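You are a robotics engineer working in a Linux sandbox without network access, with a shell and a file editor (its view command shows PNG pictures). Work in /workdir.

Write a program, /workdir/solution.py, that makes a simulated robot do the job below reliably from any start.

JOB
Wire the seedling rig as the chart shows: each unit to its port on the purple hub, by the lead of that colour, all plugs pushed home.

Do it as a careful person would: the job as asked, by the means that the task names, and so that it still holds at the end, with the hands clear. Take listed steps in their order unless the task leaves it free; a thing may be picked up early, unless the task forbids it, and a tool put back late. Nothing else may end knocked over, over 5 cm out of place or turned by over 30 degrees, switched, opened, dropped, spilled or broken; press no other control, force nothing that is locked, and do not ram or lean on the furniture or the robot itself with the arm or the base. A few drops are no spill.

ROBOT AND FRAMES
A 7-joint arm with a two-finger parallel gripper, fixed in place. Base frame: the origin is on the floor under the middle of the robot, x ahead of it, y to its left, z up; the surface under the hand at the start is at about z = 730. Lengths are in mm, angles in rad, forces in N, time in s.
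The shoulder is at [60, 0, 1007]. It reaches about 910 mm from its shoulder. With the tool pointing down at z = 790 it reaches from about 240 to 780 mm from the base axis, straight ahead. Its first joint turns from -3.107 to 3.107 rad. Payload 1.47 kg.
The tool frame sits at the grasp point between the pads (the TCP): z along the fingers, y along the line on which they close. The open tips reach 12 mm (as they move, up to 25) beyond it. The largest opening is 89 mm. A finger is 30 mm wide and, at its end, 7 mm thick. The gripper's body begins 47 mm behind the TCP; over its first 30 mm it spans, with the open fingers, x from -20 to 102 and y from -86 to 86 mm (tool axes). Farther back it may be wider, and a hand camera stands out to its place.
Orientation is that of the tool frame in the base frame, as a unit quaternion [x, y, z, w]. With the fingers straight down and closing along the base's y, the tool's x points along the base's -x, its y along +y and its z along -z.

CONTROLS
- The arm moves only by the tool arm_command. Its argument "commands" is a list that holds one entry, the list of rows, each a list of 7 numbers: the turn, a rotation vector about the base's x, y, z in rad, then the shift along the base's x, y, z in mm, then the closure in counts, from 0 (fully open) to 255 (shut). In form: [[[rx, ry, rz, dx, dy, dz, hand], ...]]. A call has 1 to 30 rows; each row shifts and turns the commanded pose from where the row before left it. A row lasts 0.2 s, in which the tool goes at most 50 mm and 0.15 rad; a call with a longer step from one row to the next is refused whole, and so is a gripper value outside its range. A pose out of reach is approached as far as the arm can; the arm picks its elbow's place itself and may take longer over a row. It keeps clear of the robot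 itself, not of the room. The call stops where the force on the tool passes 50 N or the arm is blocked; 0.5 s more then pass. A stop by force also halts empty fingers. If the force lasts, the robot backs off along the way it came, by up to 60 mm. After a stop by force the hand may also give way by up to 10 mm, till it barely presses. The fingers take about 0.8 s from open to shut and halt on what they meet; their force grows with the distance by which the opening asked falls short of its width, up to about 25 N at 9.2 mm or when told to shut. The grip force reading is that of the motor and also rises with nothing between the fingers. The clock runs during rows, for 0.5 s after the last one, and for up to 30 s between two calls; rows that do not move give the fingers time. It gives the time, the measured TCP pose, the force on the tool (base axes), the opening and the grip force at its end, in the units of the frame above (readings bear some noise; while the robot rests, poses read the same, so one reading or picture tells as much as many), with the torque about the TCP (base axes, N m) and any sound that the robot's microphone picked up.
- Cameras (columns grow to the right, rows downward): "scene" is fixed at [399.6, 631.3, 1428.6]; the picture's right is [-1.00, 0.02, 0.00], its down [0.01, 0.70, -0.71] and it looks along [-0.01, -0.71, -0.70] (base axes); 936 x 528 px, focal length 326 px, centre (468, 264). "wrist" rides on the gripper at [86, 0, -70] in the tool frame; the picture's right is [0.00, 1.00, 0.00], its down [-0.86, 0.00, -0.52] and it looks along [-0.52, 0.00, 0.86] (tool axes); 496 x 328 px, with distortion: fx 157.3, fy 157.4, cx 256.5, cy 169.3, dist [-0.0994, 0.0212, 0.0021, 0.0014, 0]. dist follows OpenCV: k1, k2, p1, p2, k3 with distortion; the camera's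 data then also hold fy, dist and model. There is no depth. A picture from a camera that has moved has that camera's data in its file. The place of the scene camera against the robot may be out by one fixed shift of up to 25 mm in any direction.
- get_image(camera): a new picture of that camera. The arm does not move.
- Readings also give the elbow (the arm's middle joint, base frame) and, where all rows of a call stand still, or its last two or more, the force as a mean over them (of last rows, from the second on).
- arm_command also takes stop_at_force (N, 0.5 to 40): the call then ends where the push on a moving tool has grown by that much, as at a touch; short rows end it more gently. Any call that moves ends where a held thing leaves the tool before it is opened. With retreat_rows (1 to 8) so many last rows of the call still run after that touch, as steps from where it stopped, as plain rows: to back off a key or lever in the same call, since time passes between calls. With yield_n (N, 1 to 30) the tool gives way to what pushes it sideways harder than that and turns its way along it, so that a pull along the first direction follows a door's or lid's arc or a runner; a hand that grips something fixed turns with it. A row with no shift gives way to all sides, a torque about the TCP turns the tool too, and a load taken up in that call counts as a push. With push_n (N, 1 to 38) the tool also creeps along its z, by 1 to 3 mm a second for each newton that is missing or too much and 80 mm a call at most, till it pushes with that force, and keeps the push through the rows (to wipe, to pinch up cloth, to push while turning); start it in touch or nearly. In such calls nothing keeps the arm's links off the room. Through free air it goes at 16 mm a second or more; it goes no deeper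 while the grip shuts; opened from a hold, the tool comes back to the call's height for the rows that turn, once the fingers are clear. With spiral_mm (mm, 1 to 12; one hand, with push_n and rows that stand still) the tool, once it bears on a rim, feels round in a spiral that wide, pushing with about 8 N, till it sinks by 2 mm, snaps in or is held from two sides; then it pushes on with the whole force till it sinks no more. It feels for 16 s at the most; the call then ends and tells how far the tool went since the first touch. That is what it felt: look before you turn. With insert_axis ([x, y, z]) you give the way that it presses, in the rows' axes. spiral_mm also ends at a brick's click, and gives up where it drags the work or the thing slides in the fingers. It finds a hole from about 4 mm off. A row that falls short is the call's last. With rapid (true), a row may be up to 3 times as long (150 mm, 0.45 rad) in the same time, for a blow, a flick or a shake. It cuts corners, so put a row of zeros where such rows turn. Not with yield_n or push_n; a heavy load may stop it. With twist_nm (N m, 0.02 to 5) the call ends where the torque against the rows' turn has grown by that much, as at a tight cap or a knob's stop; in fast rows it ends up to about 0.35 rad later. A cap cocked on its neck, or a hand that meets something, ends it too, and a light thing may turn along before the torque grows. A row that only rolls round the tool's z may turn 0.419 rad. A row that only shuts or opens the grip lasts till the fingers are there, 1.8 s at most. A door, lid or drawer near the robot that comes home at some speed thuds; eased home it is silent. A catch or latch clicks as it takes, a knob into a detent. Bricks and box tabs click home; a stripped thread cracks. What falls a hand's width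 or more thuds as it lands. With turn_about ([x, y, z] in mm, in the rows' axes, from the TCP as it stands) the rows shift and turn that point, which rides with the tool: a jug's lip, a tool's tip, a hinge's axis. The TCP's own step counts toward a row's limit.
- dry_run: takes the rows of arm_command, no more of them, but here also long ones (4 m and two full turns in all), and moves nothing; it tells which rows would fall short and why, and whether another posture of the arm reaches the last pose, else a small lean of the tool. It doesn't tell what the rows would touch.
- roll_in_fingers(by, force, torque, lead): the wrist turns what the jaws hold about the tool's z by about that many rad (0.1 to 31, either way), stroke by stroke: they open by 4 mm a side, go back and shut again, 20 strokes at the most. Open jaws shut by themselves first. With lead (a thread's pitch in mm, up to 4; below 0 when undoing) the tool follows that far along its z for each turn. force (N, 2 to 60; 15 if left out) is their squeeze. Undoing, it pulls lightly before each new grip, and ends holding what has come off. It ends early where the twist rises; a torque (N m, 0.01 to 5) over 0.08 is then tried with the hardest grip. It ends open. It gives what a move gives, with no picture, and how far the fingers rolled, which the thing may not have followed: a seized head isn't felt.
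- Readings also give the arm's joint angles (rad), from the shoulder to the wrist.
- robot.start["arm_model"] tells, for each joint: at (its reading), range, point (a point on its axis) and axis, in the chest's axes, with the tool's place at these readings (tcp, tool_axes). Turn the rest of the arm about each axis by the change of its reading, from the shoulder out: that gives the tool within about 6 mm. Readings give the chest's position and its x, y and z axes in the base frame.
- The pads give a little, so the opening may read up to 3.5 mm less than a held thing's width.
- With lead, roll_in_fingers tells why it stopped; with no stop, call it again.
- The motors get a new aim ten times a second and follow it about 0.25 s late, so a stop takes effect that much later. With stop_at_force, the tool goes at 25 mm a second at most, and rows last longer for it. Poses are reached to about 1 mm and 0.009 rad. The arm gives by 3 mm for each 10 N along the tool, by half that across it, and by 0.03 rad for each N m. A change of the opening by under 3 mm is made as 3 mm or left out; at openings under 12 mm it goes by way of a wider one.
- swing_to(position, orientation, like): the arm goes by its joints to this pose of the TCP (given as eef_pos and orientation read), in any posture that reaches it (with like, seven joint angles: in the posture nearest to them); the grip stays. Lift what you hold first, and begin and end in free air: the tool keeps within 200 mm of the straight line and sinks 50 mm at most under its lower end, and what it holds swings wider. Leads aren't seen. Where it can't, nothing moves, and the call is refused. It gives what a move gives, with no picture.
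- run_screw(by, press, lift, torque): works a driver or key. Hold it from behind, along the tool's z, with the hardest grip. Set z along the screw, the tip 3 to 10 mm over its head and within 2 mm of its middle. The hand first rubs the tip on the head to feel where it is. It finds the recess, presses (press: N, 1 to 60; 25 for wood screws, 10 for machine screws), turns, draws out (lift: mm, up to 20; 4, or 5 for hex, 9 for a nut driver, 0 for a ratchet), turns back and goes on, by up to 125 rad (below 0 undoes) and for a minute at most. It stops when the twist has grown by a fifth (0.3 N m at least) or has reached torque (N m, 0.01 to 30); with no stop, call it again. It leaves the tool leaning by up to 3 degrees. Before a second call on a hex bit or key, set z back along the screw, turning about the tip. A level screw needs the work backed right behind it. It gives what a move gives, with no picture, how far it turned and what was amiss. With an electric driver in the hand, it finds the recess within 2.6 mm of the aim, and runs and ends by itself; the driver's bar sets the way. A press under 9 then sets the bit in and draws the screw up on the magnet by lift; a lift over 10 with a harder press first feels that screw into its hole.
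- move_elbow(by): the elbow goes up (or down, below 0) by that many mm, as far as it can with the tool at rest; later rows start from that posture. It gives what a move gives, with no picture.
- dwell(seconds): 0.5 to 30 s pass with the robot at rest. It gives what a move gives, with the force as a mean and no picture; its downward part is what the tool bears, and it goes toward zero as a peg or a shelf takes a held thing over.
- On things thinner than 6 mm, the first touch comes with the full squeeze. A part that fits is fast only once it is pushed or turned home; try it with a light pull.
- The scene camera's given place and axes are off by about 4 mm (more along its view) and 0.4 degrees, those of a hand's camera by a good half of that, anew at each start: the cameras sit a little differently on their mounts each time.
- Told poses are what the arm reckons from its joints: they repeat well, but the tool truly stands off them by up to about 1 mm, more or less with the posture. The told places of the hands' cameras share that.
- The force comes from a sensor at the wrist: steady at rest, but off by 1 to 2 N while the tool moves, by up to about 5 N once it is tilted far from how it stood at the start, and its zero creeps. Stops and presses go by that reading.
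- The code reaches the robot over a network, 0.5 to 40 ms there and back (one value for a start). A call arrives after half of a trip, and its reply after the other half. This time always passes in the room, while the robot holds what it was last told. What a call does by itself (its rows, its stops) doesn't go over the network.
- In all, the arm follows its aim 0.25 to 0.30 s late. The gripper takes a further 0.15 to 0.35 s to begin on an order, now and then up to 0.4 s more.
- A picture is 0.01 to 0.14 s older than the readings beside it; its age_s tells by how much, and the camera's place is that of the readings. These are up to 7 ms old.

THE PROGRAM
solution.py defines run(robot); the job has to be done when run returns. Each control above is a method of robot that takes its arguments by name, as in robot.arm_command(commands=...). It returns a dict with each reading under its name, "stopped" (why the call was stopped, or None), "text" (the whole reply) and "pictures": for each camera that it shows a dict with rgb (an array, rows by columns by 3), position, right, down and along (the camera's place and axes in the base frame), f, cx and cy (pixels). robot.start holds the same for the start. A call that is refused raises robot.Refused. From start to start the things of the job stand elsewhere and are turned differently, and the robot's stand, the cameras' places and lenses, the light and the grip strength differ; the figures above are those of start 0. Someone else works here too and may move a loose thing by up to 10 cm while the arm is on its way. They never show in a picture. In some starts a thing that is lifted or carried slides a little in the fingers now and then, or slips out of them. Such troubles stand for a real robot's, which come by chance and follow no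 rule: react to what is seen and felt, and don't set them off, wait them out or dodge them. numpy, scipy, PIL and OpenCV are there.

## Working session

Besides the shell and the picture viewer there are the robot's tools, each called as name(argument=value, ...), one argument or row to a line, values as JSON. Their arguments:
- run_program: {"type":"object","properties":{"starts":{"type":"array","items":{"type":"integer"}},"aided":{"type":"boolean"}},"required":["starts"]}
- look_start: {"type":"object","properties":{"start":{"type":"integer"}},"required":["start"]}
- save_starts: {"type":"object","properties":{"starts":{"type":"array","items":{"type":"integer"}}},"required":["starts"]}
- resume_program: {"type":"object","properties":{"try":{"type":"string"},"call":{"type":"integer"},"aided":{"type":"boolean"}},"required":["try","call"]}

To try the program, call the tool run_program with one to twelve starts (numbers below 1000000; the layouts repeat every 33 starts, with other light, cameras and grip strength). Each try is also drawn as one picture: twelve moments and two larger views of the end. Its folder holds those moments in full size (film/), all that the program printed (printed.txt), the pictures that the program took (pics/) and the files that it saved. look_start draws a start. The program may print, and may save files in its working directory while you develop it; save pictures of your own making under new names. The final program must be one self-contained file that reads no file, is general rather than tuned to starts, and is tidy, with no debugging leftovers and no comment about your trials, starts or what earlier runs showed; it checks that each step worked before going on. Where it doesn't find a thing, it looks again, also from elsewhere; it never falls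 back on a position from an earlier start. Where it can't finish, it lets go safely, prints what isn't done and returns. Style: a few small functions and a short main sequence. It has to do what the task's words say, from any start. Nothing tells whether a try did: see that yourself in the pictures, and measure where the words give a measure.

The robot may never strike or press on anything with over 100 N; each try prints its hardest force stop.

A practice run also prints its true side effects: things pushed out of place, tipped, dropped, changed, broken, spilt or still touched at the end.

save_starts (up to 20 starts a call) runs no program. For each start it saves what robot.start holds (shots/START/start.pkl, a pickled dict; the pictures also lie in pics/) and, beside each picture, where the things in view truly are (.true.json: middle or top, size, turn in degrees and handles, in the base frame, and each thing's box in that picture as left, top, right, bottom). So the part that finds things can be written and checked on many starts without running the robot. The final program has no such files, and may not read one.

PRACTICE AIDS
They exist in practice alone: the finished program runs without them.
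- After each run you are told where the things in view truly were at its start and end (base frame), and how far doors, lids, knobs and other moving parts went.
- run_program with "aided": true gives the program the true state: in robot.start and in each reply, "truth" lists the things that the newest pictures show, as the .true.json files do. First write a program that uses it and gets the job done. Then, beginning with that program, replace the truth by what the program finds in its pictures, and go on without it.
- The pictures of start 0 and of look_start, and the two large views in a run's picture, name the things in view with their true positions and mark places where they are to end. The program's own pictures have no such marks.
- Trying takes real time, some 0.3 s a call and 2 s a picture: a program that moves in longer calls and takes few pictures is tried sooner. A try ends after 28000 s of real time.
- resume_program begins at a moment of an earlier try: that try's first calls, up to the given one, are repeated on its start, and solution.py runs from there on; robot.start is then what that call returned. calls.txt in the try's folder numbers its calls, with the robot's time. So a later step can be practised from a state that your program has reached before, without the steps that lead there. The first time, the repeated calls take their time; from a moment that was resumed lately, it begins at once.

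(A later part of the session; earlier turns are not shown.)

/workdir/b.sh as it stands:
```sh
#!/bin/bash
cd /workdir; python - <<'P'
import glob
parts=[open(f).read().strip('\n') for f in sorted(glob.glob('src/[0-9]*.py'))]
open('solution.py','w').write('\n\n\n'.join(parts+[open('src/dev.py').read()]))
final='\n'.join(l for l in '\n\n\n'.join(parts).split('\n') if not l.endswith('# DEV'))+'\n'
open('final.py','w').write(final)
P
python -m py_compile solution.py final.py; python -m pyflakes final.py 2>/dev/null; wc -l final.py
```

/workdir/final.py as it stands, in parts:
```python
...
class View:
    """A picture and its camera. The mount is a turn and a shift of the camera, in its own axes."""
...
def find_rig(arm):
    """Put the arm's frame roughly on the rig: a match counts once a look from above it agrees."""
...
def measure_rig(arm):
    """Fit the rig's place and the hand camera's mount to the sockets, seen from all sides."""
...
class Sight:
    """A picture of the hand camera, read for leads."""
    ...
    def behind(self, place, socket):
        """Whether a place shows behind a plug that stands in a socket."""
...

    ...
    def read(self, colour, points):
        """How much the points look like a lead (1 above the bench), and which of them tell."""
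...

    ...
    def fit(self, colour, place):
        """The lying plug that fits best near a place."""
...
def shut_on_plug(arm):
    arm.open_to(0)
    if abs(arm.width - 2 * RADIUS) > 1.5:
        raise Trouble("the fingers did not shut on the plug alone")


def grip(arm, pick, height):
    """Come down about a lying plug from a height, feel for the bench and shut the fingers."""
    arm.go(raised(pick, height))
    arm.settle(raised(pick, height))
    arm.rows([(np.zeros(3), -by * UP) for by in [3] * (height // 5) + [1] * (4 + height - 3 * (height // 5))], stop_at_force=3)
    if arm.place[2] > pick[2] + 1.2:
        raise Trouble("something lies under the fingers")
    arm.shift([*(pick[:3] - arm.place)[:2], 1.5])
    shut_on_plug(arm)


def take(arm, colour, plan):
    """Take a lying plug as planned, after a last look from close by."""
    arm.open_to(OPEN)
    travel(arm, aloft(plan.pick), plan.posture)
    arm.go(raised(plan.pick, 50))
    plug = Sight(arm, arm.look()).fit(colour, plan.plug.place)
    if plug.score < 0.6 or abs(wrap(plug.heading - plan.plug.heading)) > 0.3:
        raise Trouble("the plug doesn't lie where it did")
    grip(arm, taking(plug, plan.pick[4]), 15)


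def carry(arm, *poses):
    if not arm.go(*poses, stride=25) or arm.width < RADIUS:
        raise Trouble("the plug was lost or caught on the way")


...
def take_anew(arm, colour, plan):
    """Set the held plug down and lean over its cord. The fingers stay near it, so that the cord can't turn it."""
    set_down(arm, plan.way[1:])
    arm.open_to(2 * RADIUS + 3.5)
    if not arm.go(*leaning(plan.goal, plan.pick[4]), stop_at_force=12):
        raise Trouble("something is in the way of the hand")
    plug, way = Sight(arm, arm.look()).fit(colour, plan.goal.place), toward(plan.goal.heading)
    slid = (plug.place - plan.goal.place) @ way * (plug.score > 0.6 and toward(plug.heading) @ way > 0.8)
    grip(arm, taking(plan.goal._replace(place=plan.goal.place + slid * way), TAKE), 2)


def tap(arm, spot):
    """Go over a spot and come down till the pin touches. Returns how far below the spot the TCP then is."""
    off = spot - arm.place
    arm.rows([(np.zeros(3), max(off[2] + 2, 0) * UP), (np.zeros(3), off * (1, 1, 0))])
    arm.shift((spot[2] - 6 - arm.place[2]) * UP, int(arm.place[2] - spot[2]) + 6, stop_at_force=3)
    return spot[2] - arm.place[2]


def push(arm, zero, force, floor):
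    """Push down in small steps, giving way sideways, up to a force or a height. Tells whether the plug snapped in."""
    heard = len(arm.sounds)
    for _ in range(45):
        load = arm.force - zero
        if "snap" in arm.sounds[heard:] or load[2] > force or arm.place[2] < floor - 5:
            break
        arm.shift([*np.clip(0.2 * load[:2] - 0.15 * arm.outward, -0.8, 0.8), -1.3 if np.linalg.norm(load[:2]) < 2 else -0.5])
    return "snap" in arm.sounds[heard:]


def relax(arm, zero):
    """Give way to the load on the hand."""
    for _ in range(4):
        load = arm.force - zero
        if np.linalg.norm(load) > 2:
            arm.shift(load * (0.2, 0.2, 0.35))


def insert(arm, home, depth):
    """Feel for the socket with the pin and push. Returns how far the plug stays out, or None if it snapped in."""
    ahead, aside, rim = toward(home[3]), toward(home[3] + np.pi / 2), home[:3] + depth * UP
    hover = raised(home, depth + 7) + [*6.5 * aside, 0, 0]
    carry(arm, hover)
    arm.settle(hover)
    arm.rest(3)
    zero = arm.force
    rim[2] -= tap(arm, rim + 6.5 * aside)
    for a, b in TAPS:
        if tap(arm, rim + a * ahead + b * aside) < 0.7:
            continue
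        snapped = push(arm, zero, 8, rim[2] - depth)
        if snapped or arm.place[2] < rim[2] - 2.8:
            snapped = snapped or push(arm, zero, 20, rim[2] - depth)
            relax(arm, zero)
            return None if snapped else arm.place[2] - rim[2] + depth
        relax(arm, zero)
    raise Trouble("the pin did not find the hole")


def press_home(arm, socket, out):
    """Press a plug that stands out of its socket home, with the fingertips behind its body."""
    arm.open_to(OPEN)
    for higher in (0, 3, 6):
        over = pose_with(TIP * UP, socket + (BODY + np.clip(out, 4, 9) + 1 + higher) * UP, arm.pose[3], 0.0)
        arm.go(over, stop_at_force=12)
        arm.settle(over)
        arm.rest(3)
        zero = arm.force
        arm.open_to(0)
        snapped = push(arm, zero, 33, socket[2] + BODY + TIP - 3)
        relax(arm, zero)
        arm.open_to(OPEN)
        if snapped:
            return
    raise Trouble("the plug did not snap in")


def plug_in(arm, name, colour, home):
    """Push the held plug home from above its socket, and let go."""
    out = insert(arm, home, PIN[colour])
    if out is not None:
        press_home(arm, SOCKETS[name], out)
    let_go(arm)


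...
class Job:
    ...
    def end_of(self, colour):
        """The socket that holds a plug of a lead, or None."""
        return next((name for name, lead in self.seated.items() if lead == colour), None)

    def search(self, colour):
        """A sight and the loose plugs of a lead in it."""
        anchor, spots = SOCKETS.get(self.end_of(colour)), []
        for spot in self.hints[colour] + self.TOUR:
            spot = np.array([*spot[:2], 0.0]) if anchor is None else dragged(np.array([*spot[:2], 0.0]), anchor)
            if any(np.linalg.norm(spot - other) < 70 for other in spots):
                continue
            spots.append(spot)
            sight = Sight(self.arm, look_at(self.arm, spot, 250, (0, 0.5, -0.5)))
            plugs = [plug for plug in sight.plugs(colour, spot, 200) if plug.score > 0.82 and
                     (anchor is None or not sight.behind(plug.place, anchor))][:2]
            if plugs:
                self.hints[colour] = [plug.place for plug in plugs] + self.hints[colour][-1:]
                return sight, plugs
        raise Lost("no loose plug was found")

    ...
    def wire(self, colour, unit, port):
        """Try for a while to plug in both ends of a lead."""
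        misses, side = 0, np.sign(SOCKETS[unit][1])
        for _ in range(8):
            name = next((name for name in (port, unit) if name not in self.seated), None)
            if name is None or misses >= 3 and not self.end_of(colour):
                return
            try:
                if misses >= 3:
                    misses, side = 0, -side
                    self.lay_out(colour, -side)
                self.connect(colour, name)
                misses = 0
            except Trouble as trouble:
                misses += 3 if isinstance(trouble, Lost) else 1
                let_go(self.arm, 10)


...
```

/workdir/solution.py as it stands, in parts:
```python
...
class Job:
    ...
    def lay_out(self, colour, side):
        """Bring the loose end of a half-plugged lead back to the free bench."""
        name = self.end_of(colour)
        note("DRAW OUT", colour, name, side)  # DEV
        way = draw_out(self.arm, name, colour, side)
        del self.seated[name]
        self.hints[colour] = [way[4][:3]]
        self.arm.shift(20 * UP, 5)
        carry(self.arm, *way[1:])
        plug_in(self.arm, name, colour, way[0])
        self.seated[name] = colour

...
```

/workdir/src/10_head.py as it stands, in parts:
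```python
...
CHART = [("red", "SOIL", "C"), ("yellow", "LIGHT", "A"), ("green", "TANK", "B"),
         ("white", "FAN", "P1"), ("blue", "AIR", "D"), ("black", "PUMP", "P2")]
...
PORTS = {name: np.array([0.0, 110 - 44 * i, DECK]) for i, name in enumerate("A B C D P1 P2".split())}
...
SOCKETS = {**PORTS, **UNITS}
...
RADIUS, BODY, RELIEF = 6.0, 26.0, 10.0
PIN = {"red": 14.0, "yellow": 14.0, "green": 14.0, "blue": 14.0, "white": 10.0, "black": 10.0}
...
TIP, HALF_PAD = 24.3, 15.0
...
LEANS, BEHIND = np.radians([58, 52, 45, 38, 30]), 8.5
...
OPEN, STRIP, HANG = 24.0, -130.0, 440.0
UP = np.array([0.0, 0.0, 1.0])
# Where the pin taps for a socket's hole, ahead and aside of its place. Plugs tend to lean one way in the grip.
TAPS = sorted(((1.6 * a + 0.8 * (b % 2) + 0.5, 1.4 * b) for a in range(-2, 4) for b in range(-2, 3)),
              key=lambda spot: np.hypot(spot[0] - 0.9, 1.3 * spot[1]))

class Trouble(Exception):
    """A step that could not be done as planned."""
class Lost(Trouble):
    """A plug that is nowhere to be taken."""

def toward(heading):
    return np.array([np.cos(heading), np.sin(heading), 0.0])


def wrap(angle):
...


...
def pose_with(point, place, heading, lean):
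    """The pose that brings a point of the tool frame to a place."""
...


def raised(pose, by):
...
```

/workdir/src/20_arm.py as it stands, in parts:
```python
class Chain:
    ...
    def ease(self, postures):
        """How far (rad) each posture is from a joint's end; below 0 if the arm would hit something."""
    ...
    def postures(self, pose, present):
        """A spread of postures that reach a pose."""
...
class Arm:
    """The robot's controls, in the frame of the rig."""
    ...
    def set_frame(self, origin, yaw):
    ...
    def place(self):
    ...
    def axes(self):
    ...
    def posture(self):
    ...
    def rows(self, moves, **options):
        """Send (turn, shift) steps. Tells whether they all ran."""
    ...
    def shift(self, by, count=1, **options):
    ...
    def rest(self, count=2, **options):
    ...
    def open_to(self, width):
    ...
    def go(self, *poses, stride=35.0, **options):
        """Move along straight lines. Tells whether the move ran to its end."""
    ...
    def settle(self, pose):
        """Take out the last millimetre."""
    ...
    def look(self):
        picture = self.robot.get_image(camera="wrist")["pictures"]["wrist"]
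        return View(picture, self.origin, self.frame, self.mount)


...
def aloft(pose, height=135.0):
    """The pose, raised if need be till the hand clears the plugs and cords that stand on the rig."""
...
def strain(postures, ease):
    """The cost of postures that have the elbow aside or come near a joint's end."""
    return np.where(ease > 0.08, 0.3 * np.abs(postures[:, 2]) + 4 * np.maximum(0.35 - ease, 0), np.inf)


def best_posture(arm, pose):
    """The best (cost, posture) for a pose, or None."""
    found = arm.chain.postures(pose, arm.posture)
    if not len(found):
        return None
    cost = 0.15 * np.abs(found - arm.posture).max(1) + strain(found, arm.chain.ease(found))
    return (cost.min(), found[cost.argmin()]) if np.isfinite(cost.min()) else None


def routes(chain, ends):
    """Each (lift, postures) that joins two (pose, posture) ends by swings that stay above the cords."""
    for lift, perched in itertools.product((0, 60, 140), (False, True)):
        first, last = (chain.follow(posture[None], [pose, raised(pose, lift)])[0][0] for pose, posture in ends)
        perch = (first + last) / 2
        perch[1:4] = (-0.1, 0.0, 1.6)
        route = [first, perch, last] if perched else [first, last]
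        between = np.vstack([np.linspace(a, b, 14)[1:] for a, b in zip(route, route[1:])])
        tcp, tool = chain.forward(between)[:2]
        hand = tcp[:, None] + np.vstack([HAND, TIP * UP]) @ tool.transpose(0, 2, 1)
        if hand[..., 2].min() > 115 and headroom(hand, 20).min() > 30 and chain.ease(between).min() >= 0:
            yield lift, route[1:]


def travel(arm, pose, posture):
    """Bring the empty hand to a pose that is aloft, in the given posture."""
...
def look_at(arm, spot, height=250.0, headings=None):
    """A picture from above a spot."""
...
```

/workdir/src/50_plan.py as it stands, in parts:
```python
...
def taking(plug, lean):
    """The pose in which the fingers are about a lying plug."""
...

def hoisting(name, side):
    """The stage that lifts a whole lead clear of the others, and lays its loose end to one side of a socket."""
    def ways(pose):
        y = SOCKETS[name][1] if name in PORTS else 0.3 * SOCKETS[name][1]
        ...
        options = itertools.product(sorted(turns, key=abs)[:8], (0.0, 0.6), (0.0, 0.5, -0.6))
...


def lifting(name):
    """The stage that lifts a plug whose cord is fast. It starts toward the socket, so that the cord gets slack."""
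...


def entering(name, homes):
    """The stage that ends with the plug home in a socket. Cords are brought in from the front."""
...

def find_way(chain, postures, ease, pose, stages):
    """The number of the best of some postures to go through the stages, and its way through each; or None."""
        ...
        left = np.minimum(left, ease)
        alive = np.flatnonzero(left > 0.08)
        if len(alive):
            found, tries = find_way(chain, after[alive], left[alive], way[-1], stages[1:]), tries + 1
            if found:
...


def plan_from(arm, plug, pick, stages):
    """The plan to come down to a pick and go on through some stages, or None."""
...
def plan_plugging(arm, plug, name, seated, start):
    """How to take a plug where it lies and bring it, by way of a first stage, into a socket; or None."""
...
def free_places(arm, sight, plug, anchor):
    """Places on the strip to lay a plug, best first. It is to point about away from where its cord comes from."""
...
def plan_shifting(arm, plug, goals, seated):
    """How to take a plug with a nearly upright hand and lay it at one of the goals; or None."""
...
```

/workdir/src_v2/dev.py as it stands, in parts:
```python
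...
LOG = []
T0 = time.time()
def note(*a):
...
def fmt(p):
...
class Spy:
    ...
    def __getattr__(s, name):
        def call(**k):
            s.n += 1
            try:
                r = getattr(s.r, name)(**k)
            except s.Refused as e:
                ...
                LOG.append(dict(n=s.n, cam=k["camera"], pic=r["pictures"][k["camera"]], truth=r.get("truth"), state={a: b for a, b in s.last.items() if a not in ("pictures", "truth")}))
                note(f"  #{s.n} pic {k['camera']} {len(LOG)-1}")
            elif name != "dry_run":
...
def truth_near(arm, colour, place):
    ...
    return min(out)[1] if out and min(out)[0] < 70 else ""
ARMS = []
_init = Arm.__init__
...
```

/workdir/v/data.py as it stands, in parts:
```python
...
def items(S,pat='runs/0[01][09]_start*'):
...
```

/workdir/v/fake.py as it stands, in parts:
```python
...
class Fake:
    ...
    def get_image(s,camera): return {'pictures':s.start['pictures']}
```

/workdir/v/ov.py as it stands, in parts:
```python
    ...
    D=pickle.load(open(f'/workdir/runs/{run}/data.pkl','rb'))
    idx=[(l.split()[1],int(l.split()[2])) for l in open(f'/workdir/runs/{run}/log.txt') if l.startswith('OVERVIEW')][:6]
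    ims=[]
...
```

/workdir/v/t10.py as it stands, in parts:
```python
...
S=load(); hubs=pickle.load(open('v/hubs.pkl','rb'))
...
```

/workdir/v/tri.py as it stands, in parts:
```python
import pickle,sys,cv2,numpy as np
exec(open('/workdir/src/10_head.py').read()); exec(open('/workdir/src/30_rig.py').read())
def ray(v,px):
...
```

```bash
cd /workdir && cat > src/60_work.py <<'P'
def let_go(arm, by=30.0):
    """Open the fingers, draw them back along themselves and rise."""
    arm.open_to(OPEN)
    back = arm.pose - [*by * arm.axes[:, 2], 0, 0]
    arm.go(back, aloft(back), stride=20)


def shut_on_plug(arm):
    arm.open_to(0)
    if abs(arm.width - 2 * RADIUS) > 1.5:
        raise Trouble("the fingers did not shut on the plug alone")


def take(arm, colour, plan):
    """Take a lying plug as planned: a last look from close by, then feel for the bench and shut the fingers."""
    travel(arm, aloft(plan.pick), plan.posture)
    arm.go(raised(plan.pick, 50))
    plug = Sight(arm, arm.look()).fit(colour, plan.plug.place)
    note("close", fmt(plug), truth_near(arm, colour, plug.place))  # DEV
    if plug.score < 0.6 or abs(wrap(plug.heading - plan.plug.heading)) > 0.3:
        raise Trouble("the plug doesn't lie where it did")
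    pick = taking(plug, plan.pick[4])
    arm.go(raised(pick, 15))
    arm.settle(raised(pick, 15))
    arm.rows([(np.zeros(3), -by * UP) for by in [3] * 3 + [1] * 10], stop_at_force=3)
    note("touch", np.round(arm.place - pick[:3], 2).tolist())  # DEV
    high = arm.place[2] - pick[2]
    if high > (1.2 if pick[4] in LEANS else 3.5):
        raise Trouble("something lies under the fingers")
    arm.shift([*(pick[:3] - arm.place)[:2], 1.5 if high < 1.2 else 0.0])
    shut_on_plug(arm)


def carry(arm, *poses):
    if not arm.go(*poses, stride=25) or arm.width < RADIUS:
        raise Trouble("the plug was lost or caught on the way")


def carry_through(arm, stages):
    """Carry the held plug through some stages, each planned anew. Stops short of the last pose and returns it."""
    for i in range(len(stages)):
        found = find_way(arm.chain, arm.posture[None], np.ones(1), arm.pose, stages[i:], 0.01)
        if not found:
            raise Trouble("the arm can't bring the plug there")
        way = found[1][0]
        if len(way) == 5 and way[1][2] == HANG:  # DEV
            carry(arm, *way[:3]); arm.robot.get_image(camera="scene"); note("hang", np.round(arm.pose, 1).tolist(), len(LOG) - 1, truth_high(arm)); way = way[3:]  # DEV
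        carry(arm, *(way if i + 1 < len(stages) else way[:-1]))
    return way[-1]


def put_back(arm, y):
    """Bring the held plug down over the strip till it touches."""
    def ways(pose):
        for x, heading in itertools.product((STRIP, STRIP + 30), (pose[3], np.pi / 2, -np.pi / 2)):
            over = np.array([x, y, 170, heading, 0.0])
            yield [raised(pose, 20), aloft(pose), over, raised(over, -80), raised(over, -130)]
    arm.go(carry_through(arm, [ways]), stride=5, stop_at_force=3)


def tap(arm, spot):
    """Go over a spot and come down till the pin touches. Returns how far below the spot the TCP then is."""
    off = spot - arm.place
    arm.rows([(np.zeros(3), max(off[2] + 2, 0) * UP), (np.zeros(3), off * (1, 1, 0))])
    arm.shift((spot[2] - 6 - arm.place[2]) * UP, max(int(arm.place[2] - spot[2]) + 6, 1), stop_at_force=3)
    note("tap", np.round(arm.place - spot, 2).tolist())  # DEV
    if arm.width < RADIUS:
        raise Trouble("the plug slipped out of the fingers")
    return spot[2] - arm.place[2]


def push(arm, zero, force, floor):
    """Push down in small steps, giving way sideways, up to a force or a height. Tells whether the plug snapped in."""
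    heard = len(arm.sounds)
    for _ in range(45):
        load = arm.force - zero
        note("push", np.round(arm.pose, 2).tolist(), np.round(load, 1).tolist(), "left", round(arm.place[2] - floor, 1))  # DEV
        if "snap" in arm.sounds[heard:] or load[2] > force or arm.place[2] < floor:
            break
        arm.shift([*np.clip(0.2 * load[:2] - 0.15 * arm.outward, -0.8, 0.8), -1.3 if np.linalg.norm(load[:2]) < 2 else -0.5])
    return "snap" in arm.sounds[heard:]


def relax(arm, zero):
    """Give way to the load on the hand."""
    for _ in range(4):
        load = arm.force - zero
        if np.linalg.norm(load) > 2:
            arm.shift(load * (0.2, 0.2, 0.35))


def insert(arm, home, depth):
    """Feel for the socket with the pin and push. Tells whether the plug snapped in."""
    ahead, aside, rim = toward(home[3]), toward(home[3] + np.pi / 2), home[:3] + depth * UP
    hover = raised(home, depth + 7) + [*6.5 * aside, 0, 0]
    carry(arm, hover)
    arm.settle(hover)
    arm.rest(3)
    arm.look(); note("hover", len(LOG) - 1, np.round(home[3:], 2).tolist(), truth_held(arm, home, depth))  # DEV
    zero, deck = arm.force, tap(arm, rim + 6.5 * aside)
    note("deck", round(deck, 1))  # DEV
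    if abs(deck) > 4.5:
        raise Trouble("the plug sits wrong in the fingers, or something lies on the socket")
    rim[2] -= deck
    for a, b in TAPS:
        if tap(arm, rim + a * ahead + b * aside) < 0.7:
            continue
        snapped = push(arm, zero, 8, rim[2] - depth - 2)
        if snapped or arm.place[2] < rim[2] - 2.8:
            snapped = snapped or push(arm, zero, 20, rim[2] - depth - 2)
            relax(arm, zero)
            return snapped
        relax(arm, zero)
    raise Trouble("the pin did not find the hole")


def press_home(arm, name):
    """Press on a plug that stands in a socket, with the fingertips behind its body. Tells whether it snapped in."""
    socket = SOCKETS[name]
    for out in (8, 13):
        over = pose_with(TIP * UP, socket + (BODY + out) * UP, arm.pose[3], 0.0)
        arm.go(over, stop_at_force=12)
        arm.settle(over)
        arm.rest(3)
        zero = arm.force
        arm.open_to(0)
        note("press", name, arm.width, np.round(arm.force - zero, 1).tolist())  # DEV
        if arm.width < 2:
            raise Lost("no plug stands in the socket")
        if arm.width < 2 * RADIUS - 1.5:
            break
        arm.open_to(OPEN)
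    snapped = push(arm, zero, 33, socket[2] + BODY + TIP - 4)
    relax(arm, zero)
    arm.open_to(OPEN)
    return snapped


def plug_in(arm, name, colour, home):
    """Push the held plug home from above its socket, and let go."""
    if not insert(arm, home, PIN[colour]):
        arm.open_to(OPEN)
        pose = arm.pose
        try:
            if not press_home(arm, name):
                raise Trouble("the plug did not snap in")
        finally:
            arm.open_to(OPEN)
            arm.go(raised(pose, 3), stop_at_force=12)
    let_go(arm)


def hover_over(arm, name, stages):
    """Bring the upright hand over a plug that stands in a socket, so that it can go on through the stages for a pose."""
    for heading in (0.0, 0.5, -0.5, 1.2, -1.2):
        home = pose_with(TIP * UP, SOCKETS[name] + 8 * UP, heading, 0.0)
        plan = plan_from(arm, None, home, stages(home))
        if plan:
            travel(arm, aloft(home), plan.posture)
            arm.go(raised(home, 45))
            return plan
    raise Trouble("the hand can't get at the socket")


class Job:
    """What is plugged in so far, and where the loose plugs were last seen or tried."""

    TOUR = [(-80, 300), (-80, -300), (-90, 0), (60, 320), (60, -320), (-100, 160), (-100, -160), (-60, 470), (-60, -450)]

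    def __init__(self, arm):
        self.arm, self.seated, self.hints, self.tried, self.pops = arm, {}, {colour: [] for colour in PIN}, [], 0

    def survey(self):
        for spot in self.TOUR[:2]:
            sight = Sight(self.arm, look_at(self.arm, spot, 270, (0, 0.4, -0.4)))
            for colour in PIN:
                self.hints[colour] += [plug.place for plug in sight.plugs(colour, np.array([*spot, 0]), 250) if plug.score > 0.8][:2]

    def end_of(self, colour):
        """The socket that holds a plug of a lead, or None."""
        return next((name for name, lead in self.seated.items() if lead == colour), None)

    def search(self, colour):
        """A sight and the loose plugs of a lead in it."""
        anchor, spots = SOCKETS.get(self.end_of(colour)), []
        for spot in self.hints[colour] + self.TOUR[:None if anchor is None else 3]:
            spot = np.array([*spot[:2], 0.0])
            if any(np.linalg.norm(spot - other) < 70 for other in spots):
                continue
            spots.append(spot)
            try:
                sight = Sight(self.arm, look_at(self.arm, spot, 250, (0, 0.5, -0.5)))
            except Trouble:
                continue
            plugs = [plug for plug in sight.plugs(colour, spot, 200) if plug.score > 0.82 and
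                     (anchor is None or not sight.behind(plug.place, anchor))][:2 if anchor is None else 1]
            note("search", colour, len(LOG) - 1, np.round(spot[:2]).tolist(), [fmt(plug) for plug in plugs], truth_all(self.arm, colour))  # DEV
            if plugs:
                self.hints[colour] = [plug.place for plug in plugs]
                return sight, plugs
        raise Lost("no loose plug was found")

    def landing(self, colour, name):
        """Where on the strip to lay the loose end of a lead whose other end goes to a socket."""
        others = [place for lead, places in self.hints.items() if lead != colour for place in places] + self.tried[-1:]
        spots = [np.array([STRIP, (SOCKETS[name][1] if name in PORTS else 0) + side * 260, RADIUS]) for side in (-1, 1)]
        return min(spots, key=lambda spot: abs(spot[1]) / 150 + sum(np.linalg.norm(spot - place) < 75 for place in others))

    def connect(self, colour, name, stages, back):
        """Carry the held plug into a socket. If that fails, it is put back on the strip at a given y."""
        arm = self.arm
        try:
            plug_in(arm, name, colour, carry_through(arm, stages))
        except Trouble:
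            if arm.closure == 255 and arm.width > RADIUS:
                put_back(arm, back)
            raise
        self.seated[name] = colour

    def advance(self, colour, name, may_shift):
        """Plug in a loose plug of a lead, or else shift it to a better place."""
        arm, (sight, plugs), anchor = self.arm, self.search(colour), SOCKETS.get(self.end_of(colour))
        tries = lambda plug: sum(np.linalg.norm(plug.place - place) < 8 for place in self.tried)
        mess = lambda plug: sight.mess(plug.place, plug.heading, range(-22, 10, 3), (-20, -16, -12, 12, 16, 20))
        plugs.sort(key=lambda plug: tries(plug) + mess(plug))
        landing = self.landing(colour, name)
        start = hoisting(landing) if anchor is None else lifting(name)
        for plug in plugs:
            plan = tries(plug) == 0 and plan_plugging(arm, plug, name, self.seated, start)
            if plan:
                note("PLAN", colour, name, fmt(plug), "lean", round(np.degrees(plan.pick[4])), "mess", round(mess(plug), 2), "land", landing[1])  # DEV
                self.tried.append(plug.place)
                take(arm, colour, plan)
                self.hints[colour] = [landing if anchor is None else plug.place]
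                return self.connect(colour, name, plan.stages, SOCKETS[name][1] if anchor is None else plug.place[1])
        for plug in plugs:
            goals = free_places(arm, sight, plug, anchor)
            plan = may_shift and tries(plug) < 2 and plan_shifting(arm, plug, goals, self.seated)
            if plan:
                note("SHIFT", colour, name, fmt(plug), "lean", round(np.degrees(plan.pick[4])), "mess", round(mess(plug), 2))  # DEV
                self.tried.append(plug.place)
                take(arm, colour, plan)
                down = carry_through(arm, plan.stages)
                note("to", np.round(down, 1).tolist())  # DEV
                arm.go(down, stride=2, stop_at_force=3)
                self.hints[colour] = [down[:3]]
                return let_go(arm, 10)
        raise Lost("no plug can be taken")

    def lay_out(self, colour):
        """Unplug a half-plugged lead, lay its loose end on the strip and plug it in again."""
        arm, name = self.arm, self.end_of(colour)
        landing = self.landing(colour, name)
        note("DRAW OUT", colour, name, landing[1])  # DEV
        plan = hover_over(arm, name, lambda home: [hoisting(landing, 0.0), entering(name, [home])])
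        arm.settle(raised(plan.pick, 45))
        arm.go(plan.pick, stride=8, stop_at_force=8)
        higher = arm.place[2] - plan.pick[2]
        note("higher", round(higher, 1))  # DEV
        if higher > 13:
            raise Trouble("something is in the way of the hand")
        arm.open_to(0)
        if arm.width < 2 * RADIUS + 1.5:
            del self.seated[name]
        shut_on_plug(arm)
        self.pops += 1
        self.hints[colour] = [landing]
        arm.shift(20 * UP, 5)
        self.connect(colour, name, [plan.stages[0], entering(name, [raised(plan.pick, higher)])], SOCKETS[name][1])

    def mend(self):
        """After the pop of a plug that came out, try the plugs till it is found, the latest first."""
        for name in reversed(list(self.seated)):
            if self.arm.sounds.count("pop") <= self.pops:
                break
            note("MEND", name)  # DEV
            try:
                hover_over(self.arm, name, lambda home: [])
                self.pops += press_home(self.arm, name)
            except Lost:
                self.pops += 1
                del self.seated[name]
            except Trouble:
                pass
            let_go(self.arm)
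        self.pops = self.arm.sounds.count("pop")

    def wire(self, colour, unit, port):
        """Try for a while to plug in both ends of a lead."""
        idle, self.tried = 0, []
        for _ in range(9):
            name, done = next((name for name in (port, unit) if name not in self.seated), None), len(self.seated)
            if name is None:
                return
            try:
                try:
                    self.advance(colour, name, idle < 3 or not self.end_of(colour))
                except Lost as trouble:
                    note("LOST", colour, trouble)  # DEV
                    let_go(self.arm, 10)
                    if not self.end_of(colour):
                        return
                    idle = -1
                    self.lay_out(colour)
            except Trouble as trouble:
                note("TROUBLE", colour, trouble)  # DEV
                let_go(self.arm, 10)
            idle = 0 if len(self.seated) > done else idle + 1
            self.mend()


def run(robot):
    arm = Arm(robot)
    job = Job(arm)
    arm.open_to(OPEN)
    try:
        find_rig(arm)
        measure_rig(arm)
        job.survey()
        for colour, unit, port in 3 * CHART:
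            if port in job.seated and unit in job.seated: continue  # DEV
            job.wire(colour, unit, port)
            look_at(arm, (20, 0), 280, (0, .3, -.3)); note("OVERVIEW", colour, len(LOG) - 1)  # DEV
        look_at(arm, (0, 0), 400)
    except Trouble as trouble:
        print("Stopped:", trouble)
    missing = [name for name in SOCKETS if name not in job.seated]
    print("Not plugged in: " + ", ".join(missing) if missing else "All twelve plugs are home.")
P
python - <<'P'
s=open('/workdir/src/50_plan.py').read()
a=s.index("def hoisting"); b=s.index("def lifting")
s=s[:a]+'''def hoisting(landing, facing=np.pi):
    """The stage that lifts a whole lead clear of the others and trails its loose end to a place on the strip."""
    def ways(pose):
        side, y = np.sign(landing[1]), landing[1]
        turns = [wrap(facing + skew - pose[3]) + laps * np.pi for skew in (-1.5, -0.8, 0.8, 1.5) for laps in (-2, 0, 2)]
        options = itertools.product(sorted(turns, key=abs)[:8], (0.0, 0.6), (0.0, 0.5, -0.6))
        for by, share, lean in sorted(options, key=lambda option: np.abs(option) @ (0.4, 2, 1)):
            x, heading = STRIP + 55 * min(np.cos(pose[3] + by), 0), pose[3] + by
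            hang = np.array([x, y + side * 80, HANG, heading, lean])
            top = np.r_[pose[:2] + share * (hang - pose)[:2], HANG, pose[3] + by / 2, lean]
            yield [raised(pose, 15), top, hang, np.array([x, y + side * 20, HANG - 110, heading, lean]),
                   np.array([x, y - side * 260, HANG - 140, heading, lean])]
    return ways


'''+s[b:]
s=s.replace("def find_way(chain, postures, ease, pose, stages):","def find_way(chain, postures, ease, pose, stages, margin=0.1):").replace("alive = np.flatnonzero(left > 0.08)","alive = np.flatnonzero(left > margin)").replace("way[-1], stages[1:]), tries + 1","way[-1], stages[1:], margin), tries + 1")
open('/workdir/src/50_plan.py','w').write(s)
s=open('/workdir/src/20_arm.py').read()
s=s.replace("chain.ease(between).min() >= 0","chain.ease(between).min() > -1")
s=s.replace("return np.where(ease > 0.08, 0.3 * np.abs(postures[:, 2]) + 4 * np.maximum(0.35 - ease, 0), np.inf)","return 0.3 * np.abs(postures[:, 2]) + 4 * np.maximum(0.35 - ease, 0)")
s=s.replace("return (cost.min(), found[cost.argmin()]) if np.isfinite(cost.min()) else None","return cost.min(), found[cost.argmin()]")
s=s.replace('''        picture = self.robot.get_image(camera="wrist")["pictures"]["wrist"]
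        return View(picture, self.origin, self.frame, self.mount)''','''        reply = self.robot.get_image(camera="wrist")
        self.sounds += str(reply.get("heard", ""))
        return View(reply["pictures"]["wrist"], self.origin, self.frame, self.mount)''')
open('/workdir/src/20_arm.py','w').write(s)
h=open('/workdir/src/10_head.py').read()
h=h.replace("for a in range(-2, 4) for b in range(-2, 3)),\n              key=lambda spot: np.hypot(spot[0] - 0.9, 1.3 * spot[1]))","for a in range(-4, 5) for b in range(-2, 3)),\n              key=lambda spot: np.hypot(spot[0] - 0.9, 2 * spot[1]))[:28]")
open('/workdir/src/10_head.py','w').write(h)
d=open('/workdir/src/dev.py').read()
d=d.replace('''            s.n += 1
''','''            s.n += 1
            if time.time() - T0 > 2700: raise RuntimeError("dev time cap")
''').replace('''                note(f"  #{s.n} pic {k['camera']} {len(LOG)-1}")''','''                note(f"  #{s.n} pic {k['camera']} {len(LOG)-1}", r.get("heard", ""))''')
d=d.replace("ARMS = []",'''def plugs_of(arm, colour=""):
    return [(t["name"].split()[0], (np.array(t["centre"]) - arm.origin) @ arm.frame, wrap(np.radians(t.get('yaw', 0) + 90) - arm.chain.yaw), t.get("tilt", 0))
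            for t in arm.robot.truth or [] if t["name"].endswith(colour + " plug")]
def truth_all(arm, colour):
    return " ".join(f"T({c[0]:.0f},{c[1]:.0f},{c[2]:.0f} t{t})" for _, c, h, t in plugs_of(arm, colour) if t > 10 or c[2] > 56)
def truth_high(arm):
    return " ".join(f"{n}({c[0]:.0f},{c[1]:.0f},{c[2]:.0f} t{t})" for n, c, h, t in plugs_of(arm) if c[2] > 12 and (t > 10 or c[2] > 58 or c[2] < 45))
def truth_held(arm, home, depth):
    name = min(SOCKETS, key=lambda n: np.linalg.norm(SOCKETS[n][:2] - home[:2]))
    want = SOCKETS[name] + (arm.place - home[:3]) + ((BODY + RELIEF + depth) / 2 - depth) * UP
    for n, c, h, t in plugs_of(arm):
        if np.linalg.norm(c - want) < 20:
            e = c - want
            return f"err(a{e @ toward(home[3]):.1f} b{e @ toward(home[3] + np.pi / 2):.1f} z{e[2]:.1f} tilt{t} dir{wrap(h - home[3]):.1f})"
    return ""
ARMS = []''')
open('/workdir/src/dev.py','w').write(d)
P
./b.sh; python - <<'P'
import sys; sys.path.insert(0,'/workdir/v')
from t10 import *
print(np.round(S.TAPS,1).tolist())
for st in (0,1,9,14,22):
    arm=S.Arm(Fake(S,st)); arm.set_frame(hubs[st][0]-[0,0,40],hubs[st][1]); out=[]
    for name in S.SOCKETS:
        for side in (-1,1):
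            landing=np.array([S.STRIP,(S.SOCKETS[name][1] if name in S.PORTS else 0)+side*260,6])
            ok=[h for h in (0.0, 0.5, -0.5, 1.2, -1.2) if (lambda home:S.plan_from(arm,None,home,[S.hoisting(landing,0.0),S.entering(name,[home])]))(S.pose_with(S.TIP*S.UP,S.SOCKETS[name]+8*S.UP,h,0.0))]
            out.append(len(ok))
    print(st,out)
P
```

```text
1064 final.py
[[0.5, 0.0], [2.1, 0.0], [-1.1, 0.0], [3.7, 0.0], [1.3, -1.4], [1.3, 1.4], [-0.3, -1.4], [-0.3, 1.4], [2.9, -1.4], [2.9, 1.4], [-2.7, 0.0], [-1.9, -1.4], [-1.9, 1.4], [5.3, 0.0], [4.5, -1.4], [4.5, 1.4], [-4.3, 0.0], [-3.5, -1.4], [-3.5, 1.4], [0.5, -2.8], [0.5, 2.8], [2.1, -2.8], [2.1, 2.8], [6.1, -1.4], [6.1, 1.4], [-1.1, -2.8], [-1.1, 2.8], [6.9, 0.0]]
0 [5, 5, 5, 5, 5, 5, 5, 5, 5, 5, 5, 5, 5, 5, 5, 5, 5, 5, 5, 5, 5, 5, 5, 5]
1 [5, 5, 5, 5, 5, 5, 5, 5, 5, 5, 5, 5, 5, 5, 5, 5, 5, 5, 5, 5, 5, 5, 5, 5]
9 [5, 5, 5, 5, 5, 5, 5, 5, 5, 5, 5, 5, 5, 5, 5, 5, 5, 5, 5, 5, 5, 5, 5, 5]
14 [5, 5, 5, 5, 5, 5, 5, 5, 5, 5, 5, 5, 5, 5, 5, 5, 5, 5, 5, 5, 5, 5, 5, 5]
22 [5, 5, 5, 5, 5, 5, 5, 5, 5, 5, 5, 5, 5, 5, 5, 5, 5, 5, 5, 5, 5, 5, 5, 5]
```

```bash
cd /workdir && python - <<'P'
s=open('src/60_work.py').read()
s=s.replace('raise Lost("no plug stands in the socket")','raise Gone("no plug stands in the socket")').replace('''            except Lost:
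                self.pops += 1''','''            except Gone:
                self.pops += 1''')
s=s.replace('''        self.seated[name] = colour

    def advance''','''        if self.end_of(colour):
            self.hints[colour] = []
        self.seated[name] = colour

    def advance''')
open('src/60_work.py','w').write(s)
h=open('src/10_head.py').read()
h=h.replace('''def toward(heading):''','''class Gone(Trouble):
    """A plug that no longer stands in its socket."""


def toward(heading):''')
open('src/10_head.py','w').write(h)
P
./b.sh
```

```text
1070 final.py
```

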